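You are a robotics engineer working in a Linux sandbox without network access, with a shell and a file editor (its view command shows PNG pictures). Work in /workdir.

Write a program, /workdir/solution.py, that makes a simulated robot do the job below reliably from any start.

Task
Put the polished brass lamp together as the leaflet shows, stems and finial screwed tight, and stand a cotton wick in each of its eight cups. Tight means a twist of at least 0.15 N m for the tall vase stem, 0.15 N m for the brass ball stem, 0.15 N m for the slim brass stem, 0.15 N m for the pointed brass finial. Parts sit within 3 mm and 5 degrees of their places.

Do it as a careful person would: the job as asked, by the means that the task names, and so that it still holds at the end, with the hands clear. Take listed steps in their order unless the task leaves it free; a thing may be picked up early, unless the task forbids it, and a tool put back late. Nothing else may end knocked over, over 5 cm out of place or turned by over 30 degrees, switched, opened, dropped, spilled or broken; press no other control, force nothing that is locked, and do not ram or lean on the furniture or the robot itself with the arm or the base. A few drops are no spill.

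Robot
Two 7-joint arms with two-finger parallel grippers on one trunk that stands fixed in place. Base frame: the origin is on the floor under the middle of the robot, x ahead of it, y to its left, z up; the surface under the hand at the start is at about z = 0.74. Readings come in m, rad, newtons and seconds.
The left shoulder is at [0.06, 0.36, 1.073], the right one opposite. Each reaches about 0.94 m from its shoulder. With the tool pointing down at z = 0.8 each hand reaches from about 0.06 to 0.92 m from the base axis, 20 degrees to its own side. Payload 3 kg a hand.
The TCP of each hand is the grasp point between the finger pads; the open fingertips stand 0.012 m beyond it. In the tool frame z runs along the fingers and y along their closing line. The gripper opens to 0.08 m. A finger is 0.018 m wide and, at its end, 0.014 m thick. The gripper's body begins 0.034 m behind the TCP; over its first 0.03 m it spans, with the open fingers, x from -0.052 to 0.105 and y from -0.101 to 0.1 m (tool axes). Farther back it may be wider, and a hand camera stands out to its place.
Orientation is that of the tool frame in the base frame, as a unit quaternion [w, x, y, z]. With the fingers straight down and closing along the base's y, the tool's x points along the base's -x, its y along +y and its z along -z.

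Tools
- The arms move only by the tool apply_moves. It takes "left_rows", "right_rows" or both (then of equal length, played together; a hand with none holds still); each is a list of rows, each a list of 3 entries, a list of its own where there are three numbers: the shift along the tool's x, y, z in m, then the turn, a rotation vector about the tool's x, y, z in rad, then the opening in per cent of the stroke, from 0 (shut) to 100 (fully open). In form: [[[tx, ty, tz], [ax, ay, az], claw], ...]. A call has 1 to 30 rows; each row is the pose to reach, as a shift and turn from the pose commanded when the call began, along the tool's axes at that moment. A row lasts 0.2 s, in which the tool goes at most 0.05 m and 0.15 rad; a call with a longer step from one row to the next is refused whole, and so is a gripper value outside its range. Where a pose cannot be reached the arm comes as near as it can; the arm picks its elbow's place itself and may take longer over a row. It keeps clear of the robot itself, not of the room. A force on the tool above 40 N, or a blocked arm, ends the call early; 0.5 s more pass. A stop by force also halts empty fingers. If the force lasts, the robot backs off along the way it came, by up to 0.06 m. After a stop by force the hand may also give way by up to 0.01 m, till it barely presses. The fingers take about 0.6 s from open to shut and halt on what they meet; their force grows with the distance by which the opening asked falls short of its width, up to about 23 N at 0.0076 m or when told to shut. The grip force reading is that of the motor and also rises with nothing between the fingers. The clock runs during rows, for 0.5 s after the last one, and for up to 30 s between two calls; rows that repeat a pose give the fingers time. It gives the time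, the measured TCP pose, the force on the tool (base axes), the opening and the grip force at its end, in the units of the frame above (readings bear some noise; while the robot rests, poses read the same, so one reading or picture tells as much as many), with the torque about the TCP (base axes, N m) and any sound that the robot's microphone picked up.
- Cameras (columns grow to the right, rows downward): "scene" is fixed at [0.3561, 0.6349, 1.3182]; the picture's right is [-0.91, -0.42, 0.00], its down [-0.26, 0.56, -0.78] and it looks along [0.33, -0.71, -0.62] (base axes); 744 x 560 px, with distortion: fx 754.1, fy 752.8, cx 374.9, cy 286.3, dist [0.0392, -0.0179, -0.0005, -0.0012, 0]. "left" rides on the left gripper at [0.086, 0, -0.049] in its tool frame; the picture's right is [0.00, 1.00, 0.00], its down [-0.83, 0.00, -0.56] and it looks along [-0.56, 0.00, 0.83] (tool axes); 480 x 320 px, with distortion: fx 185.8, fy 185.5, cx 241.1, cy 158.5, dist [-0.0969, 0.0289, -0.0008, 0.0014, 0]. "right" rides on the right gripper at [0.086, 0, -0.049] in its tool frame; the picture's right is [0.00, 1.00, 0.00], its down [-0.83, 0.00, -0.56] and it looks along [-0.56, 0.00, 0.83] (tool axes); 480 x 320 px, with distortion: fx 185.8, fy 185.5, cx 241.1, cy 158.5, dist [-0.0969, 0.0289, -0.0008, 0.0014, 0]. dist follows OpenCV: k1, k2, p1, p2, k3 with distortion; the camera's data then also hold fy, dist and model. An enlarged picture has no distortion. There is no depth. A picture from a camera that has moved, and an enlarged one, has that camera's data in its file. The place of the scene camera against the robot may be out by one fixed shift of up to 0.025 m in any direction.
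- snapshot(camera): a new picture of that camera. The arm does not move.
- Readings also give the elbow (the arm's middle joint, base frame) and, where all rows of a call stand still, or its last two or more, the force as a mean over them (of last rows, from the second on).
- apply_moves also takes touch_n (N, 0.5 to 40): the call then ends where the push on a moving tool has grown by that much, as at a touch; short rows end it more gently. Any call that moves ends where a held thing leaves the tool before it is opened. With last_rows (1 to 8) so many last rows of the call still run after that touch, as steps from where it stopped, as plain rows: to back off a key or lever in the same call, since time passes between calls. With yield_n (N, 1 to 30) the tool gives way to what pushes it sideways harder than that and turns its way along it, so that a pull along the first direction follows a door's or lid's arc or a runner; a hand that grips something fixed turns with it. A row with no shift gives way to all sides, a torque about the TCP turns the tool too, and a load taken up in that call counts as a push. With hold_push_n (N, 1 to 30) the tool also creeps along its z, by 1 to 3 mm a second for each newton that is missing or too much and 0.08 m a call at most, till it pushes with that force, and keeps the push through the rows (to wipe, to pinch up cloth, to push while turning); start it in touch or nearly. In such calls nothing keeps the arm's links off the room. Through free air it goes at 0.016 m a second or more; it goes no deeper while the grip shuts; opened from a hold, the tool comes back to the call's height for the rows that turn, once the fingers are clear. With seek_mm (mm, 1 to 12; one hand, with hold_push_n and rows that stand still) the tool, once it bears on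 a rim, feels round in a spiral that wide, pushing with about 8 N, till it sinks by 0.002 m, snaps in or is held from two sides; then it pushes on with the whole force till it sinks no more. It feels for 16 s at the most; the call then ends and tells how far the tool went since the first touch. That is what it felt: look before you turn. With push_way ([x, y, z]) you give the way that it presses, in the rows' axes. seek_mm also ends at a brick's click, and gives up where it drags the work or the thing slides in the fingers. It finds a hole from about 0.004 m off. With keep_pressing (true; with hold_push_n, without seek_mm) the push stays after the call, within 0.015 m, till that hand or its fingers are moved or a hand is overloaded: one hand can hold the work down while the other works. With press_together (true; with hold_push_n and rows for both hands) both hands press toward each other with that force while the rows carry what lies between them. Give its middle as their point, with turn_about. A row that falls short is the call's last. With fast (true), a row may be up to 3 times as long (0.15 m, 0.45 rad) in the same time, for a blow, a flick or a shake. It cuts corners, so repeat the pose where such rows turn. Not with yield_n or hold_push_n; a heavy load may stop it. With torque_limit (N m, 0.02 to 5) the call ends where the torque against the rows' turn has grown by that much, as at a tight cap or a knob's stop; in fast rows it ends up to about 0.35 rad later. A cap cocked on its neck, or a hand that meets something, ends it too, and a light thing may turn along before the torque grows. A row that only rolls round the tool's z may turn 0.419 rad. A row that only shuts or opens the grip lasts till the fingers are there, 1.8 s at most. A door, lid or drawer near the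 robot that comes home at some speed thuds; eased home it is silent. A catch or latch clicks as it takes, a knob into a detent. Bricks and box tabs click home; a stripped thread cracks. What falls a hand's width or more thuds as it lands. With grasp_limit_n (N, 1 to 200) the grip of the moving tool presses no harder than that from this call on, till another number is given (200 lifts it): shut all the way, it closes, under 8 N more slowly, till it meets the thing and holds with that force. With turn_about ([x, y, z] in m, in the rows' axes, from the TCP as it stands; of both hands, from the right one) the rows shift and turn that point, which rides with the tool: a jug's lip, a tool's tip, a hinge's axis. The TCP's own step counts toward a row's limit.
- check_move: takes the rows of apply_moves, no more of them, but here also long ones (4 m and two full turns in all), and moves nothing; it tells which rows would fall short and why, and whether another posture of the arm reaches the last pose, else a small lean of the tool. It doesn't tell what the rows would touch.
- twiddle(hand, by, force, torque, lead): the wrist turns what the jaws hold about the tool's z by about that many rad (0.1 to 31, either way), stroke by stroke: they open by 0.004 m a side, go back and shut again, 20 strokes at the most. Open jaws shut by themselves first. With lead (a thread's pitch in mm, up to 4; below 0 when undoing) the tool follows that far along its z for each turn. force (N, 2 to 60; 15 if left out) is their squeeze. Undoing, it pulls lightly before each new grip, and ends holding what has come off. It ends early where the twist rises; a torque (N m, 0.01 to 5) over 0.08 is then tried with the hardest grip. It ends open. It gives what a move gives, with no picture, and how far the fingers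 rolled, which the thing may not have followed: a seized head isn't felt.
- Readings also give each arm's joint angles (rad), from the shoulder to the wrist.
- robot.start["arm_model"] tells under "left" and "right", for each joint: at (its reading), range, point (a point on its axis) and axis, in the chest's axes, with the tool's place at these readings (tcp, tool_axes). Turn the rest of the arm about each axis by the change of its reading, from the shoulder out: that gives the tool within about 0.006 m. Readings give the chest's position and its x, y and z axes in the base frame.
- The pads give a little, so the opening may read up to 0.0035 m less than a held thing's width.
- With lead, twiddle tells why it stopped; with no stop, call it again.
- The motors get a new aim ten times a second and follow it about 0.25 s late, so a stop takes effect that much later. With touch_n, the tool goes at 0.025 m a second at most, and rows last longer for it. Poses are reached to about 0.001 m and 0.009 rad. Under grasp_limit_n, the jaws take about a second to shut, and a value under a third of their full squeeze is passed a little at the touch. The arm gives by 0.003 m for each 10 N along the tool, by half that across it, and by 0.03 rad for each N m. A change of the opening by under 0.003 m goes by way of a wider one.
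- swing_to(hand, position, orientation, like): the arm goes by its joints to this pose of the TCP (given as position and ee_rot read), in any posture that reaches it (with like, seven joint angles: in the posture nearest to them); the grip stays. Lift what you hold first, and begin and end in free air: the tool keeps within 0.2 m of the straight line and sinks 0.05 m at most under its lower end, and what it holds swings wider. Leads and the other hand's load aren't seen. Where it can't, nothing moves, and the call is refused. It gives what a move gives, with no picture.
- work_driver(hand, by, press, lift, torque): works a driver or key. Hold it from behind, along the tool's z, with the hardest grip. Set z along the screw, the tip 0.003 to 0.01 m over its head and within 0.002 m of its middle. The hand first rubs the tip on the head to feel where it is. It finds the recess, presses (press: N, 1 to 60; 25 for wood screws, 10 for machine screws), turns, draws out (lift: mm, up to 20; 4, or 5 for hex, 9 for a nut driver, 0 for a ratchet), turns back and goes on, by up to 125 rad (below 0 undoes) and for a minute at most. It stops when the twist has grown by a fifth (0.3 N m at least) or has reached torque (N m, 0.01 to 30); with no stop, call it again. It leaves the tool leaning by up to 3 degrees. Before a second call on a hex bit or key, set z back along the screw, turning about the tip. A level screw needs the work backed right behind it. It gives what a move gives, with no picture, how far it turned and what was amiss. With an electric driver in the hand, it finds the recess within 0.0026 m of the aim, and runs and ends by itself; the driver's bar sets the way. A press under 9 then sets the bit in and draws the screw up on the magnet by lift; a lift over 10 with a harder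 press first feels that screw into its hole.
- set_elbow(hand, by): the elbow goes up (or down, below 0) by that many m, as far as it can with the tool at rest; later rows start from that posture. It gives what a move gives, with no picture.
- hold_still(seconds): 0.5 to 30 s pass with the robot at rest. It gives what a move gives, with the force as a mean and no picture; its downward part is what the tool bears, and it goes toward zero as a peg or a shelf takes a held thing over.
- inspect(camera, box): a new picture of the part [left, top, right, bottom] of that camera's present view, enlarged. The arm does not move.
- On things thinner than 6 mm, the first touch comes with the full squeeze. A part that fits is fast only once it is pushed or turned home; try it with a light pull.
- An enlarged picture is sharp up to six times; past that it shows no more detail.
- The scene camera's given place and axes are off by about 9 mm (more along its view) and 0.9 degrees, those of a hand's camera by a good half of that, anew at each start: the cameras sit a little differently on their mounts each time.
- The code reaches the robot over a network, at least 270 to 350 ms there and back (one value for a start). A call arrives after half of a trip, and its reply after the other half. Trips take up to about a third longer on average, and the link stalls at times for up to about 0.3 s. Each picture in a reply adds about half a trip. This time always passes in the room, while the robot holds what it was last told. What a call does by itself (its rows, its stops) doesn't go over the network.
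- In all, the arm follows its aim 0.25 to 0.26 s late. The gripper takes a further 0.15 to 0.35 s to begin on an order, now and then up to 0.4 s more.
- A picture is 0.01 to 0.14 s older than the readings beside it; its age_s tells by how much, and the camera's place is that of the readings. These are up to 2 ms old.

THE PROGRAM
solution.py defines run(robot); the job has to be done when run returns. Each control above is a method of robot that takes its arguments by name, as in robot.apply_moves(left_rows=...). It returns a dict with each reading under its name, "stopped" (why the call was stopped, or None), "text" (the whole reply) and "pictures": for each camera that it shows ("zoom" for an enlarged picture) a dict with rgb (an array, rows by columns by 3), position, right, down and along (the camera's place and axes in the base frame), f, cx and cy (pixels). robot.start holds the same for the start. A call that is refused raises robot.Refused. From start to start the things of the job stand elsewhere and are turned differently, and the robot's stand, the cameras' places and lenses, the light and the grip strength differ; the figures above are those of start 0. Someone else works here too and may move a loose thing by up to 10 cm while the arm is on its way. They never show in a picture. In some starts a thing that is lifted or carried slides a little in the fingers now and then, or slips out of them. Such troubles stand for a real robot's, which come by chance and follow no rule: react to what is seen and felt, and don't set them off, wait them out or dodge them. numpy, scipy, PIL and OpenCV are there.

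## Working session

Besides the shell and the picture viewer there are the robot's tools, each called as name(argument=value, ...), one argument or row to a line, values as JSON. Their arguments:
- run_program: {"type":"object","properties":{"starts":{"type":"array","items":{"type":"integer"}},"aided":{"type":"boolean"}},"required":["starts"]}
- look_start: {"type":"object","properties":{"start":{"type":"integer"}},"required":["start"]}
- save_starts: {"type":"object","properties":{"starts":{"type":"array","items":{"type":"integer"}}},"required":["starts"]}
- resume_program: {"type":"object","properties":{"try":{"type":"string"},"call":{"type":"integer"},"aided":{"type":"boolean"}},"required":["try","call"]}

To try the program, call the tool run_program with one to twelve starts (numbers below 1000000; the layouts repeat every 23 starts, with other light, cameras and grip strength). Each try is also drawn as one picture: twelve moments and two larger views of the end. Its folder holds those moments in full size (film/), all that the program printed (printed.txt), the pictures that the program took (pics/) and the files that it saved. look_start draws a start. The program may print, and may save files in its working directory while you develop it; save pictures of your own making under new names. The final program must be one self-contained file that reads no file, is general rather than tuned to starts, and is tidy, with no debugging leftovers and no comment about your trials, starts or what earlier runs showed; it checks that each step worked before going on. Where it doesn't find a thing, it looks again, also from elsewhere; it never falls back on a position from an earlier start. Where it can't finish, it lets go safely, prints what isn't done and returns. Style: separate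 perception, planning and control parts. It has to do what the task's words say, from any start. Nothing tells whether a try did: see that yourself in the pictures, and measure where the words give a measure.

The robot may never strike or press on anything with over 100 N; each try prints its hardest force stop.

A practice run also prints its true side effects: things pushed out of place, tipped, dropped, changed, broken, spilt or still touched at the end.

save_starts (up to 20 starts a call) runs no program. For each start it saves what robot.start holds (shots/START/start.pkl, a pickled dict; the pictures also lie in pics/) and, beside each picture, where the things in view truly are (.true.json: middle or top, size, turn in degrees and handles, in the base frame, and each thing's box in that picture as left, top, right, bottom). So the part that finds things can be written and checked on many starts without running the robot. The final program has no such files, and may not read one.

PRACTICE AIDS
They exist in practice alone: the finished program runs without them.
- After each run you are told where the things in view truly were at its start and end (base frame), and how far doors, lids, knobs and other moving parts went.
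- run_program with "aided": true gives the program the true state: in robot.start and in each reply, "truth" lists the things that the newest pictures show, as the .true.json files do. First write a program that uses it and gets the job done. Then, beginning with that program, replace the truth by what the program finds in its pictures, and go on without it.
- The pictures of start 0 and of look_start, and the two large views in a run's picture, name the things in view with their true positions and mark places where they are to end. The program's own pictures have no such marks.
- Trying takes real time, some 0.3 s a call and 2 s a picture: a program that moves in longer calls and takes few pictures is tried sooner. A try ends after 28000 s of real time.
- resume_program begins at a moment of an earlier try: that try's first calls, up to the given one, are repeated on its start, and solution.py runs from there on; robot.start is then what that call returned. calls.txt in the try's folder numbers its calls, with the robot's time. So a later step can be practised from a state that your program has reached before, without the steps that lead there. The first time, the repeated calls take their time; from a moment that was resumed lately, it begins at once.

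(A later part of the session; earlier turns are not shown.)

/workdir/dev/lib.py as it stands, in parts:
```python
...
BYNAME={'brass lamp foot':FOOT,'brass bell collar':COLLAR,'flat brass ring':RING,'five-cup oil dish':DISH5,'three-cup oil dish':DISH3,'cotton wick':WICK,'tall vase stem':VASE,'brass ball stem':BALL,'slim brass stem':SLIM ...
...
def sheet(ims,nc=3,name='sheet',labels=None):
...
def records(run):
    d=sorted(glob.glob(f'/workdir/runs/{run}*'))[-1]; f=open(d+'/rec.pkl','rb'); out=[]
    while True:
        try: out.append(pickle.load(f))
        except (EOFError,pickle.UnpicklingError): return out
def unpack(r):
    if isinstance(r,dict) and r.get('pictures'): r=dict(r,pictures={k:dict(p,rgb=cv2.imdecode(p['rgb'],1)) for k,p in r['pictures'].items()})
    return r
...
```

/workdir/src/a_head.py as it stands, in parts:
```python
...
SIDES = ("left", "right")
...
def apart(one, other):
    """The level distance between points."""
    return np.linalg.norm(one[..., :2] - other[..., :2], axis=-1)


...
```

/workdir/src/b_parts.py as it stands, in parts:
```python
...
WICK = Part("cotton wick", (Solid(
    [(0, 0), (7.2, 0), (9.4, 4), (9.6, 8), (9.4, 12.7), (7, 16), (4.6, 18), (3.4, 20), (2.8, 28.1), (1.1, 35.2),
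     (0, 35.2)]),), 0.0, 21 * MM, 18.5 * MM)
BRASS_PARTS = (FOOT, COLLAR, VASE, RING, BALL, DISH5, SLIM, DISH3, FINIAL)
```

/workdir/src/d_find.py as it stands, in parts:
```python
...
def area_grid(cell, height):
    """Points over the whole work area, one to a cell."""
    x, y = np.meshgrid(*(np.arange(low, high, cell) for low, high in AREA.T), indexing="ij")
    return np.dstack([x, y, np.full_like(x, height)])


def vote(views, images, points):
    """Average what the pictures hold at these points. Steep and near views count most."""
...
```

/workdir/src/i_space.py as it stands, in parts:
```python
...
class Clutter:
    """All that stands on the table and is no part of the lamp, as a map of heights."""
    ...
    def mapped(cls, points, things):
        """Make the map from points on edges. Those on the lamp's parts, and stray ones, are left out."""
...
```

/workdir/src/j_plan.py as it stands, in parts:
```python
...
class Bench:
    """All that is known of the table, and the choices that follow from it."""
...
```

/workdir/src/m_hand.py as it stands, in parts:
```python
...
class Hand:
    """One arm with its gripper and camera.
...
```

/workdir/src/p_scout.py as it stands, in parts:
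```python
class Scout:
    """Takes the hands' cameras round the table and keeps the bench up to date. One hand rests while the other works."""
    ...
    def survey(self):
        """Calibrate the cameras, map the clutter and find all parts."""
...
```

run_program(
  starts=[1,2,4,7,16,18],
  aided=true,
)

```text
start 1: the program ran to its end; ended at 233 s after 117 calls; force stops 0; side effects: none; picture: runs/014_start1/film.png
truly, at the start (base frame, m): brass lamp foot middle [0.767, 0.022, 0.778], turned -19.0 degrees; brass bell collar middle [0.622, 0.163, 0.75], turned -145.0 degrees; flat brass ring middle [0.48, -0.133, 0.747], turned 130.0 degrees; five-cup oil dish middle [0.781, 0.2, 0.754], turned -89.0 degrees; three-cup oil dish middle [0.692, 0.362, 0.754], turned 124.0 degrees; cotton wick middle [0.591, -0.09, 0.757], turned 104.0 degrees; cotton wick middle [0.607, 0.059, 0.757], turned 39.0 degrees; cotton wick middle [0.883, -0.235, 0.757], turned 41.0 degrees; cotton wick middle [0.55, -0.211, 0.757], turned 4.0 degrees; cotton wick middle [0.754, -0.171, 0.761], turned 5.0 degrees; cotton wick middle [0.652, 0.08, 0.757], turned -78.0 degrees; cotton wick middle [0.588, -0.012, 0.757], turned 101.0 degrees; cotton wick middle [0.474, -0.214, 0.757], turned 112.0 degrees; tall vase stem middle [0.642, -0.025, 0.785], turned -101.0 degrees; brass ball stem middle [0.649, -0.17, 0.779], turned -82.0 degrees; slim brass stem middle [0.853, 0.317, 0.79], turned 14.0 degrees
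truly, at the end (base frame, m): brass lamp foot middle [0.767, 0.022, 0.778], turned -19.0 degrees; brass bell collar middle [0.622, 0.163, 0.75], turned -145.0 degrees; flat brass ring middle [0.48, -0.133, 0.747], turned 130.0 degrees; five-cup oil dish middle [0.781, 0.2, 0.754], turned -89.0 degrees; three-cup oil dish middle [0.692, 0.362, 0.754], turned 124.0 degrees; cotton wick middle [0.591, -0.09, 0.757], turned 104.0 degrees; cotton wick middle [0.607, 0.059, 0.757], turned 39.0 degrees; cotton wick middle [0.883, -0.235, 0.757], turned 41.0 degrees; cotton wick middle [0.55, -0.211, 0.757], turned 4.0 degrees; cotton wick middle [0.754, -0.171, 0.761], turned 5.0 degrees; cotton wick middle [0.652, 0.08, 0.757], turned -78.0 degrees; cotton wick middle [0.588, -0.012, 0.757], turned 101.0 degrees; cotton wick middle [0.474, -0.214, 0.757], turned 112.0 degrees; tall vase stem middle [0.642, -0.025, 0.785], turned -101.0 degrees; brass ball stem middle [0.649, -0.17, 0.779], turned -82.0 degrees; slim brass stem middle [0.853, 0.317, 0.79], turned 14.0 degrees
16

start 2: the program ran to its end; ended at 267 s after 136 calls; force stops 0; side effects: none; picture: runs/014_start2/film.png
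truly, at the start (base frame, m): brass lamp foot middle [0.824, -0.047, 0.778], turned -83.0 degrees; brass bell collar middle [0.602, 0.007, 0.75], turned 98.0 degrees; flat brass ring middle [0.512, -0.224, 0.747], turned 105.0 degrees; five-cup oil dish middle [0.812, 0.12, 0.754], turned -90.0 degrees; three-cup oil dish middle [0.631, 0.234, 0.754], turned -88.0 degrees; cotton wick middle [0.637, -0.176, 0.757], turned -145.0 degrees; cotton wick middle [0.664, -0.288, 0.757], turned -102.0 degrees; cotton wick middle [0.81, -0.233, 0.761], turned -38.0 degrees; cotton wick middle [0.565, -0.402, 0.757], turned 39.0 degrees; cotton wick middle [0.598, -0.255, 0.757], turned -57.0 degrees; cotton wick middle [0.641, -0.051, 0.757], turned 171.0 degrees; cotton wick middle [0.495, -0.41, 0.757], turned -29.0 degrees; cotton wick middle [0.723, -0.356, 0.757], turned 145.0 degrees; tall vase stem middle [0.668, -0.366, 0.785], turned -161.0 degrees; brass ball stem middle [0.694, -0.231, 0.779], turned -177.0 degrees; slim brass stem middle [0.666, 0.118, 0.79], turned 178.0 degrees
truly, at the end (base frame, m): brass lamp foot middle [0.824, -0.047, 0.778], turned -83.0 degrees; brass bell collar middle [0.602, 0.007, 0.75], turned 98.0 degrees; flat brass ring middle [0.512, -0.224, 0.747], turned 105.0 degrees; five-cup oil dish middle [0.812, 0.12, 0.754], turned -90.0 degrees; three-cup oil dish middle [0.631, 0.234, 0.754], turned -88.0 degrees; cotton wick middle [0.637, -0.176, 0.757], turned -145.0 degrees; cotton wick middle [0.664, -0.288, 0.757], turned -102.0 degrees; cotton wick middle [0.81, -0.233, 0.761], turned -38.0 degrees; cotton wick middle [0.565, -0.402, 0.757], turned 39.0 degrees; cotton wick middle [0.598, -0.255, 0.757], turned -57.0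 degrees; cotton wick middle [0.641, -0.051, 0.757], turned 171.0 degrees; cotton wick middle [0.495, -0.41, 0.757], turned -29.0 degrees; cotton wick middle [0.723, -0.356, 0.757], turned 145.0 degrees; tall vase stem middle [0.668, -0.366, 0.785], turned -161.0 degrees; brass ball stem middle [0.694, -0.231, 0.779], turned -177.0 degrees; slim brass stem middle [0.666, 0.118, 0.79], turned 178.0 degrees
16

start 4: the program ran to its end; ended at 389 s after 193 calls; force stops 0; side effects: none; picture: runs/014_start4/film.png
truly, at the start (base frame, m): brass lamp foot middle [0.654, 0.044, 0.778], turned 89.0 degrees; brass bell collar middle [0.547, 0.24, 0.75], turned 137.0 degrees; flat brass ring middle [0.391, -0.001, 0.747], turned -33.0 degrees; five-cup oil dish middle [0.713, 0.245, 0.754], turned -85.0 degrees; three-cup oil dish middle [0.46, 0.443, 0.754], turned 111.0 degrees; cotton wick middle [0.752, 0.075, 0.757], turned 133.0 degrees; cotton wick middle [0.805, -0.193, 0.757], turned 153.0 degrees; cotton wick middle [0.769, 0.121, 0.757], turned -103.0 degrees; cotton wick middle [0.448, -0.098, 0.757], turned 94.0 degrees; cotton wick middle [0.5, 0.12, 0.757], turned 81.0 degrees; cotton wick middle [0.564, -0.189, 0.757], turned -80.0 degrees; cotton wick middle [0.681, -0.183, 0.761], turned -150.0 degrees; cotton wick middle [0.679, -0.219, 0.761], turned -176.0 degrees; tall vase stem middle [0.487, -0.163, 0.785], turned -62.0 degrees; brass ball stem middle [0.532, -0.056, 0.779], turned -85.0 degrees; slim brass stem middle [0.851, 0.347, 0.79], turned -100.0 degrees
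truly, at the end (base frame, m): brass lamp foot middle [0.654, 0.044, 0.778], turned 89.0 degrees; brass bell collar middle [0.547, 0.24, 0.75], turned 137.0 degrees; flat brass ring middle [0.391, -0.001, 0.747], turned -33.0 degrees; five-cup oil dish middle [0.713, 0.245, 0.754], turned -85.0 degrees; three-cup oil dish middle [0.46, 0.443, 0.754], turned 111.0 degrees; cotton wick middle [0.752, 0.075, 0.757], turned 133.0 degrees; cotton wick middle [0.805, -0.193, 0.757], turned 153.0 degrees; cotton wick middle [0.769, 0.121, 0.757], turned -103.0 degrees; cotton wick middle [0.448, -0.098, 0.757], turned 94.0 degrees; cotton wick middle [0.5, 0.12, 0.757], turned 81.0 degrees; cotton wick middle [0.564, -0.189, 0.757], turned -80.0 degrees; cotton wick middle [0.681, -0.183, 0.761], turned -150.0 degrees; cotton wick middle [0.679, -0.219, 0.761], turned -176.0 degrees; tall vase stem middle [0.487, -0.163, 0.785], turned -62.0 degrees; brass ball stem middle [0.532, -0.056, 0.779], turned -85.0 degrees; slim brass stem middle [0.851, 0.347, 0.79], turned -100.0 degrees
16

start 7: the program ran to its end; ended at 246 s after 131 calls; force stops 0; side effects: none; picture: runs/014_start7/film.png
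truly, at the start (base frame, m): brass lamp foot middle [0.612, -0.046, 0.778], turned 2.0 degrees; brass bell collar middle [0.411, 0.051, 0.75], turned 4.0 degrees; flat brass ring middle [0.472, -0.277, 0.747], turned -37.0 degrees; five-cup oil dish middle [0.711, 0.185, 0.754], turned -86.0 degrees; three-cup oil dish middle [0.461, 0.199, 0.754], turned 157.0 degrees; cotton wick middle [0.471, 0.054, 0.757], turned 38.0 degrees; cotton wick middle [0.735, 0.008, 0.757], turned -83.0 degrees; cotton wick middle [0.488, 0.008, 0.757], turned 78.0 degrees; cotton wick middle [0.878, -0.299, 0.757], turned 170.0 degrees; cotton wick middle [0.73, -0.066, 0.757], turned 12.0 degrees; cotton wick middle [0.741, -0.169, 0.761], turned -26.0 degrees; cotton wick middle [0.8, -0.317, 0.757], turned 67.0 degrees; cotton wick middle [0.541, -0.181, 0.757], turned 21.0 degrees; tall vase stem middle [0.592, 0.172, 0.785], turned -152.0 degrees; brass ball stem middle [0.731, -0.436, 0.779], turned -72.0 degrees; slim brass stem middle [0.79, 0.343, 0.79], turned 5.0 degrees
truly, at the end (base frame, m): brass lamp foot middle [0.612, -0.046, 0.778], turned 2.0 degrees; brass bell collar middle [0.411, 0.051, 0.75], turned 4.0 degrees; flat brass ring middle [0.472, -0.277, 0.747], turned -37.0 degrees; five-cup oil dish middle [0.711, 0.185, 0.754], turned -86.0 degrees; three-cup oil dish middle [0.461, 0.199, 0.754], turned 157.0 degrees; cotton wick middle [0.471, 0.054, 0.757], turned 38.0 degrees; cotton wick middle [0.735, 0.008, 0.757], turned -83.0 degrees; cotton wick middle [0.488, 0.008, 0.757], turned 78.0 degrees; cotton wick middle [0.878, -0.299, 0.757], turned 170.0 degrees; cotton wick middle [0.73, -0.066, 0.757], turned 12.0 degrees; cotton wick middle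 [0.741, -0.169, 0.761], turned -26.0 degrees; cotton wick middle [0.8, -0.317, 0.757], turned 67.0 degrees; cotton wick middle [0.541, -0.181, 0.757], turned 21.0 degrees; tall vase stem middle [0.592, 0.172, 0.785], turned -152.0 degrees; brass ball stem middle [0.731, -0.436, 0.779], turned -72.0 degrees; slim brass stem middle [0.79, 0.343, 0.79], turned 5.0 degrees
16

start 16: the program ran to its end; ended at 233 s after 118 calls; force stops 0; side effects: none; picture: runs/014_start16/film.png
truly, at the start (base frame, m): brass lamp foot middle [0.703, -0.094, 0.778], turned 90.0 degrees; brass bell collar middle [0.509, 0.064, 0.75], turned 178.0 degrees; flat brass ring middle [0.453, -0.24, 0.747], turned -39.0 degrees; five-cup oil dish middle [0.703, 0.068, 0.754], turned -90.0 degrees; three-cup oil dish middle [0.568, 0.228, 0.754], turned -89.0 degrees; cotton wick middle [0.546, -0.136, 0.757], turned 61.0 degrees; cotton wick middle [0.443, -0.152, 0.757], turned 93.0 degrees; cotton wick middle [0.789, -0.196, 0.757], turned -144.0 degrees; cotton wick middle [0.563, -0.235, 0.757], turned -4.0 degrees; cotton wick middle [0.8, -0.004, 0.757], turned 169.0 degrees; cotton wick middle [0.588, -0.436, 0.757], turned 103.0 degrees; cotton wick middle [0.742, -0.504, 0.757], turned 51.0 degrees; cotton wick middle [0.61, -0.274, 0.757], turned -39.0 degrees; tall vase stem middle [0.573, -0.045, 0.785], turned -142.0 degrees; brass ball stem middle [0.554, -0.344, 0.779], turned -160.0 degrees; slim brass stem middle [0.826, 0.175, 0.79], turned 44.0 degrees
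truly, at the end (base frame, m): brass lamp foot middle [0.703, -0.094, 0.778], turned 90.0 degrees; brass bell collar middle [0.509, 0.064, 0.75], turned 178.0 degrees; flat brass ring middle [0.453, -0.24, 0.747], turned -39.0 degrees; five-cup oil dish middle [0.703, 0.068, 0.754], turned -90.0 degrees; three-cup oil dish middle [0.568, 0.228, 0.754], turned -89.0 degrees; cotton wick middle [0.546, -0.136, 0.757], turned 61.0 degrees; cotton wick middle [0.443, -0.152, 0.757], turned 93.0 degrees; cotton wick middle [0.789, -0.196, 0.757], turned -144.0 degrees; cotton wick middle [0.563, -0.235, 0.757], turned -4.0 degrees; cotton wick middle [0.8, -0.004, 0.757], turned 169.0 degrees; cotton wick middle [0.588, -0.436, 0.757], turned 103.0 degrees; cotton wick middle [0.742, -0.504, 0.757], turned 51.0 degrees; cotton wick middle [0.61, -0.274, 0.757], turned -39.0 degrees; tall vase stem middle [0.573, -0.045, 0.785], turned -142.0 degrees; brass ball stem middle [0.554, -0.344, 0.779], turned -160.0 degrees; slim brass stem middle [0.826, 0.175, 0.79], turned 44.0 degrees
16

start 18: the program ran to its end; ended at 398 s after 208 calls; force stops 0; side effects: none; picture: runs/014_start18/film.png
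truly, at the start (base frame, m): brass lamp foot middle [0.638, 0.091, 0.778], turned 90.0 degrees; brass bell collar middle [0.472, 0.394, 0.75], turned 59.0 degrees; flat brass ring middle [0.521, -0.198, 0.747], turned 146.0 degrees; five-cup oil dish middle [0.699, 0.262, 0.754], turned -95.0 degrees; three-cup oil dish middle [0.704, 0.436, 0.754], turned -108.0 degrees; cotton wick middle [0.532, 0.132, 0.757], turned -132.0 degrees; cotton wick middle [0.56, -0.047, 0.757], turned 9.0 degrees; cotton wick middle [0.538, 0.043, 0.757], turned 12.0 degrees; cotton wick middle [0.593, -0.199, 0.757], turned -123.0 degrees; cotton wick middle [0.713, -0.347, 0.757], turned 78.0 degrees; cotton wick middle [0.63, -0.042, 0.757], turned -146.0 degrees; cotton wick middle [0.738, 0.127, 0.757], turned -96.0 degrees; cotton wick middle [0.649, -0.196, 0.757], turned -21.0 degrees; tall vase stem middle [0.761, 0.019, 0.785], turned -20.0 degrees; brass ball stem middle [0.616, -0.136, 0.779], turned 108.0 degrees; slim brass stem middle [0.933, 0.365, 0.79], turned -31.0 degrees
truly, at the end (base frame, m): brass lamp foot middle [0.638, 0.091, 0.778], turned 90.0 degrees; brass bell collar middle [0.472, 0.394, 0.75], turned 59.0 degrees; flat brass ring middle [0.521, -0.198, 0.747], turned 146.0 degrees; five-cup oil dish middle [0.699, 0.262, 0.754], turned -95.0 degrees; three-cup oil dish middle [0.704, 0.436, 0.754], turned -108.0 degrees; cotton wick middle [0.538, 0.043, 0.757], turned 12.0 degrees; cotton wick middle [0.593, -0.199, 0.757], turned -123.0 degrees; cotton wick middle [0.713, -0.347, 0.757], turned 78.0 degrees; cotton wick middle [0.738, 0.127, 0.757], turned -96.0 degrees; cotton wick middle [0.649, -0.196, 0.757], turned -21.0 degrees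; tall vase stem middle [0.761, 0.019, 0.785], turned -20.0 degrees; brass ball stem middle [0.616, -0.136, 0.779], turned 108.0 degrees; slim brass stem middle [0.933, 0.365, 0.79], turned -31.0 degrees; pointed brass finial middle [0.444, -0.059, 0.772], turned 84.0 degrees; steel wick tray middle [0.724, -0.152, 0.744], turned -90.0 degrees; steamer tube middle [0.654, -0.362, 0.817], turned 90.0 degrees
16
```

```bash
cd /workdir; cat >> dev/lib.py <<'E'
class Replay:
    class Refused(Exception): pass
    def __init__(s,run):
        s.R=records(run); s.start=unpack(s.R[0][2]); s.n=0; s.truth=s.start.get('truth'); s.tag=''
    def __getattr__(s,name):
        if name.startswith('_'): raise AttributeError(name)
        def call(**kw):
            s.n+=1
            if s.n>=len(s.R): raise EOFError('replay ended')
            n,k,r,_=s.R[s.n]
            if n!=name: raise EOFError(f'replay diverged at {s.n}: {n} vs {name}')
            if isinstance(r,str): raise s.Refused(r)
            return unpack(r)
        return call
def log(*a): pass
E
for s in 1 2 4 7 16 18; do echo "== $s $(tail -1 runs/014_start$s/log.txt) $(grep -c set_el runs/014_start$s/log.txt)"; grep EXAM runs/014_start$s/log.txt | sed "s/EXAM //; s/np.float64//g; s/[()',]//g; s/ 0.74 *\]/]/; s/  */ /g; s/cotton/w/" | tr '\n' ' ' | sed 's/0\././g'; echo; done
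python - <<'E'
exec(open('dev/lib.py').read())
import re
for s in (1,2,4,7,16,18):
    T=records(f'014_start{s}')[0][2]['truth'] if s!=1 else pickle.load(open('runs/014_start1/rec.pkl','rb'))[2]['truth']
    F=[(m[1],np.array(m[2].split(),float)) for m in re.finditer(r'FOUND (.*) \[(.*)\]',open(f'runs/014_start{s}/log.txt').read())]
    print(s,[round(float(min(apart(p,np.array(t['centre'])) for n,p in F if n==BYNAME[t['name']].name))*1000,1) for t in T])
E
sed -i 's|d=sorted(glob.glob(f./workdir/runs/{run}\*.))\[-1\]|d=(glob.glob(f"/workdir/runs/{run}") or sorted(glob.glob(f"/workdir/runs/{run}*")))[-1]|' dev/lib.py; grep -n "glob.glob(f" dev/lib.py | cut -c1-150
```

```text
== 1 cpu 127.44089975100002 0
[.607 .059] [w .96] [.652 .08 ] [w .94] [.53 .039] [finial .99] [.683 .355] [three- .72 bell c .37 flat r .38] [.622 .162] [flat r .93 bell c 1.0 ball s .38] [.767 .021] [lamp f .69 five-c .14] [.787 .2 ] [five-c .86 three- .26 lamp f .18] [.853 .317] [slim s .87 finial .41 tall v .24] [.855 .649] [w .46] [ .591 -.09 ] [w .98] [ .588 -.012 ] [w .98] [ .549 -.211 ] [w .98] [ .48 -.133 ] [flat r 1.0 bell c .73 ball s .35] [ .474 -.214 ] [w .75] [ .67 -.677 ] [w .28] [ .642 -.024 ] [tall v .69 slim s .33 finial .46] [ .649 -.17 ] [ball s .85 tall v .5 slim s .64] [ .882 -.234 ] [w .94] 
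== 2 cpu 131.68128626 0
[.642 .234] [three- .85 bell c .37 flat r .32] [.602 .007] [flat r .95 bell c .93 ball s .49] [.667 .118] [slim s .97 finial .46 tall v .38] [.818 .119] [five-c .87 three- .29 lamp f .14] [.927 .654] [ball s .16 finial .2 tall v .11] [.927 .654] [ball s .15 tall v .14 finial .18] [.904 .55 ] [w .29] [ .567 -.402 ] [w .96] [ .637 -.176 ] [w .98] [ .641 -.051 ] [w .98] [ .599 -.255 ] [w .96] [ .513 -.225 ] [flat r 1.0 bell c .85 ball s .27] [ .495 -.411 ] [w .94] [ .668 -.367 ] [slim s .35 tall v .93 finial .41] [ .824 -.047 ] [lamp f .73 five-c .15] [ .665 -.288 ] [w .96] [ .725 -.356 ] [w .96] [ .694 -.232 ] [ball s .97 finial .39 tall v .47] [ .886 -.157 ] [finial .88] [ .879 -.595 ] [w .24] [.627 .429] [w .34] [.968 .512] [w .36] [.945 .594] [w .34] [ .619 -.492 ] [w .36] [ .664 -.67 ] [w .29] [ .62 -.484 ] [w .46] [ .65 -.484 ] [w .4] [ .813 -.233 ] [w .86] 
== 4 cpu 143.354273037 0
[.449 .438] [three- .74 bell c .4 flat r .31] [.5 .119] [w .96] [ .448 -.098 ] [w .96] [.526 .068] [finial .92] [.769 .12 ] [w 1.0] [.752 .074] [w .93] [.547 .241] [flat r .88 bell c .92 ball s .39] [.653 .043] [lamp f .85] [.719 .244] [five-c .71 three- .25 lamp f .19] [.85 .346] [slim s .85 finial .35 tall v .27] [.87 .671] [w .33] [ .391 -.002 ] [flat r .94 bell c .79 ball s .29] [ .563 -.19 ] [w .98] [ .486 -.163 ] [tall v .91 slim s .41 ball s .46] [ .531 -.057 ] [ball s .99 tall v .51 finial .44] [ .623 -.656 ] [w .35] [ .626 -.618 ] [w .24] [ .804 -.193 ] [w 1.0] [.442 .568] [w .16] [.4 .579] [w .37] [ .682 -.184 ] [w .89] [ .54 -.34 ] [w .31] [ .504 -.608 ] [w .27] [ .656 -.64 ] [w .36] [ .77 -.441 ] [w .21] [ .777 -.593 ] [w .24] [.872 .678] [w .19] [ .625 -.657 ] [w .26] [ .498 -.651 ] [w .27] [.882 .661] [w .26] [ .624 -.616 ] [w .23] [ .54 -.598 ] [w .25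] [ .679 -.22 ] [w .75] [ .655 -.631 ] [w .35] [ .775 -.427 ] [w .23] [ .79 -.6 ] [w .36] 
== 7 cpu 123.893037546 0
[.411 .052] [flat r .9 bell c .93 ball s .53] [.488 .009] [w .98] [.471 .054] [w .91] [.457 .188] [three- .72 flat r .42 bell c .47] [.735 .009] [w .94] [ .731 -.066 ] [w .96] [ .541 -.18 ] [w .87] [.592 .172] [tall v .92 slim s .42 finial .29] [.717 .186] [five-c .65 three- .2 lamp f .17] [.79 .343] [slim s .92 finial .28 tall v .34] [.804 .595] [w .33] [.871 .563] [w .28] [ .472 -.277 ] [flat r 1.0 bell c .93 ball s .27] [ .554 -.25 ] [finial .98] [ .8 -.317 ] [w .98] [ .612 -.046 ] [lamp f .83] [ .878 -.299 ] [w .98] [ .73 -.436 ] [ball s .99 tall v .5 finial .39] [.4 .48] [w .42] [.372 .411] [w .1] [.527 .481] [w .31] [.85 .66] [w .39] [ .587 -.629 ] [w .29] [ .743 -.169 ] [w .67] [ .777 -.53 ] [w .19] [ .774 -.698 ] [w .24] 
== 16 cpu 130.249270958 0
[ .442 -.151 ] [w .98] [.508 .065] [flat r .99 bell c .92 ball s .52] [ .545 -.135 ] [w .96] [.58 .228] [three- .92 bell c .37 flat r .4] [.709 .069] [five-c .9 three- .31 lamp f .15] [.838 .162] [finial .4 slim s .89 ball s .39] [ .799 -.003 ] [w .91] [.803 .502] [w .35] [ .452 -.24 ] [flat r .91 bell c .82 finial .24] [ .452 -.096 ] [finial .94] [ .562 -.234 ] [w .98] [ .573 -.046 ] [slim s .33 tall v .94 finial .37] [ .609 -.274 ] [w 1.0] [ .554 -.344 ] [ball s .96 tall v .51 finial .44] [ .587 -.436 ] [w .99] [ .741 -.503 ] [w .94] [ .703 -.094 ] [lamp f .74 five-c .15] [ .789 -.196 ] [w .98] 
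== 18 cpu 135.202692251 0
[.539 .044] [w .95] [ .561 -.047 ] [w .98] [.472 .394] [flat r .97 bell c .84 ball s .44] [.638 .09 ] [lamp f .82 five-c .23] [.761 .019] [tall v .77 slim s .35 finial .31] [.739 .127] [w .95] [ .593 -.199 ] [w .91] [.705 .261] [five-c .72 three- .24 lamp f .19] [.715 .432] [three- .87 flat r .36 bell c .25] [ .445 -.059 ] [finial .87] [.532 .131] [w .89] [ .522 -.199 ] [flat r 1.0 bell c .88 ball s .17] [ .63 -.043 ] [w .96] [ .626 -.656 ] [w .26] [ .617 -.137 ] [ball s .98 tall v .5 finial .34] [ .65 -.196 ] [w .81] [ .714 -.347 ] [w .9] [.848 .003] [slim s .37] 
1 [0.6, 0.8, 0.5, 6.0, 12.0, 0.5, 0.6, 0.8, 1.0, 143.2, 0.4, 0.4, 0.2, 0.6, 0.2, 0.4]
2 [0.2, 0.7, 0.8, 5.9, 11.2, 0.5, 1.1, 3.4, 1.8, 1.0, 0.4, 0.9, 1.9, 0.4, 0.8, 0.8]
4 [1.1, 0.2, 0.9, 5.7, 12.1, 0.6, 0.8, 1.3, 0.3, 1.1, 0.7, 1.2, 0.8, 0.6, 1.3, 1.1]
7 [0.2, 0.9, 0.1, 5.9, 11.3, 0.2, 0.8, 0.9, 0.6, 0.6, 1.6, 0.6, 0.5, 0.1, 0.7, 0.1]
16 [0.4, 0.6, 0.7, 5.9, 11.8, 1.0, 1.6, 0.4, 0.8, 1.4, 0.6, 1.0, 0.8, 0.6, 0.4, 0.9]
18 [0.6, 595.6, 593.5, 6.0, 11.9, 0.8, 1.0, 1.1, 0.5, 1.5, 0.9, 0.8, 1.1, 0.5, 1.3, 371.8]
34:    d=(glob.glob(f"/workdir/runs/{run}") or sorted(glob.glob(f"/workdir/runs/{run}*")))[-1]; f=open(d+'/rec.pkl','rb'); out=[]
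```

```bash
cd /workdir; cat > dev/r1.py <<'E'
exec(open('/workdir/dev/lib.py').read())
s=sys.argv[1]
rb=Replay(f'014_start{s}'); rd=dict(rb.start); H={k:Hand(rb,k,rd) for k in SIDES}
bench=Bench(Clutter()); sc=Scout(H,bench)
keep={'zooms':[]}
_sp=stereo_points
def stereo_points(v):
    keep['views']=v; keep['points']=_sp(v); return keep['points']
_lo=locate
def locate(thing,view,reach,others=()):
    r=_lo(thing,view,reach,others)
    if 'points' in keep: keep['zooms'].append((view,thing,r))
    return r
try: sc.survey()
except EOFError as e: print(e)
for v in keep['views']+[z[0] for z in keep['zooms']]: v.__dict__.pop('brass',0); v.__dict__.pop('features',0)
import copyreg
PN={p.name:p for p in BRASS_PARTS+(WICK,)}
def part_named(n): return PN[n]
copyreg.pickle(Part,lambda p:(part_named,(p.name,)))
keep.update(truth=rb.truth,loose=bench.loose,lamp=bench.lamp)
pickle.dump(keep,open(f'/workdir/tmp/k{s}.pkl','wb'))
E
cat >> dev/lib.py <<'E'
PN={p.name:p for p in BRASS_PARTS+(WICK,)}
def part_named(n): return PN[n]
import copyreg; copyreg.pickle(Part,lambda p:(part_named,(p.name,)))
def keepof(s): return pickle.load(open(f'/workdir/tmp/k{s}.pkl','rb'))
E
(for s in 1 4 7; do OMP_NUM_THREADS=1 python dev/r1.py $s; done) & (for s in 18 2 16; do OMP_NUM_THREADS=1 python dev/r1.py $s; done); wait
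python - <<'E'
exec(open('dev/lib.py').read())
ims=[]
for s in (1,18):
    K=keepof(s); V=K['views']
    g=area_grid(.002,.748); a=vote(V,[v.brass for v in V],g); ims.append(a[::-1,::-1])
    c=np.stack([vote(V,[v.rgb[...,i].astype(np.float32) for v in V],g) for i in range(3)],-1); ims.append(c[::-1,::-1].astype(np.uint8))
    cl=Clutter.mapped(K['points'],K['loose']+K['lamp'].parts)
    h=cv2.applyColorMap((np.clip(cl.heights/.3,0,1)**.6*255).astype(np.uint8),cv2.COLORMAP_TURBO)[...,::-1].copy(); h[(cl.heights==0)]=0; h[(cl.heights==0)&(cl.open_table==0)]=90
    ims.append(cv2.resize(h[::-1,::-1],(700,440),interpolation=cv2.INTER_NEAREST))
sheet([ims[i] for i in (0,3,1,4,2,5)],2)
E
```

```text
(no output)
```

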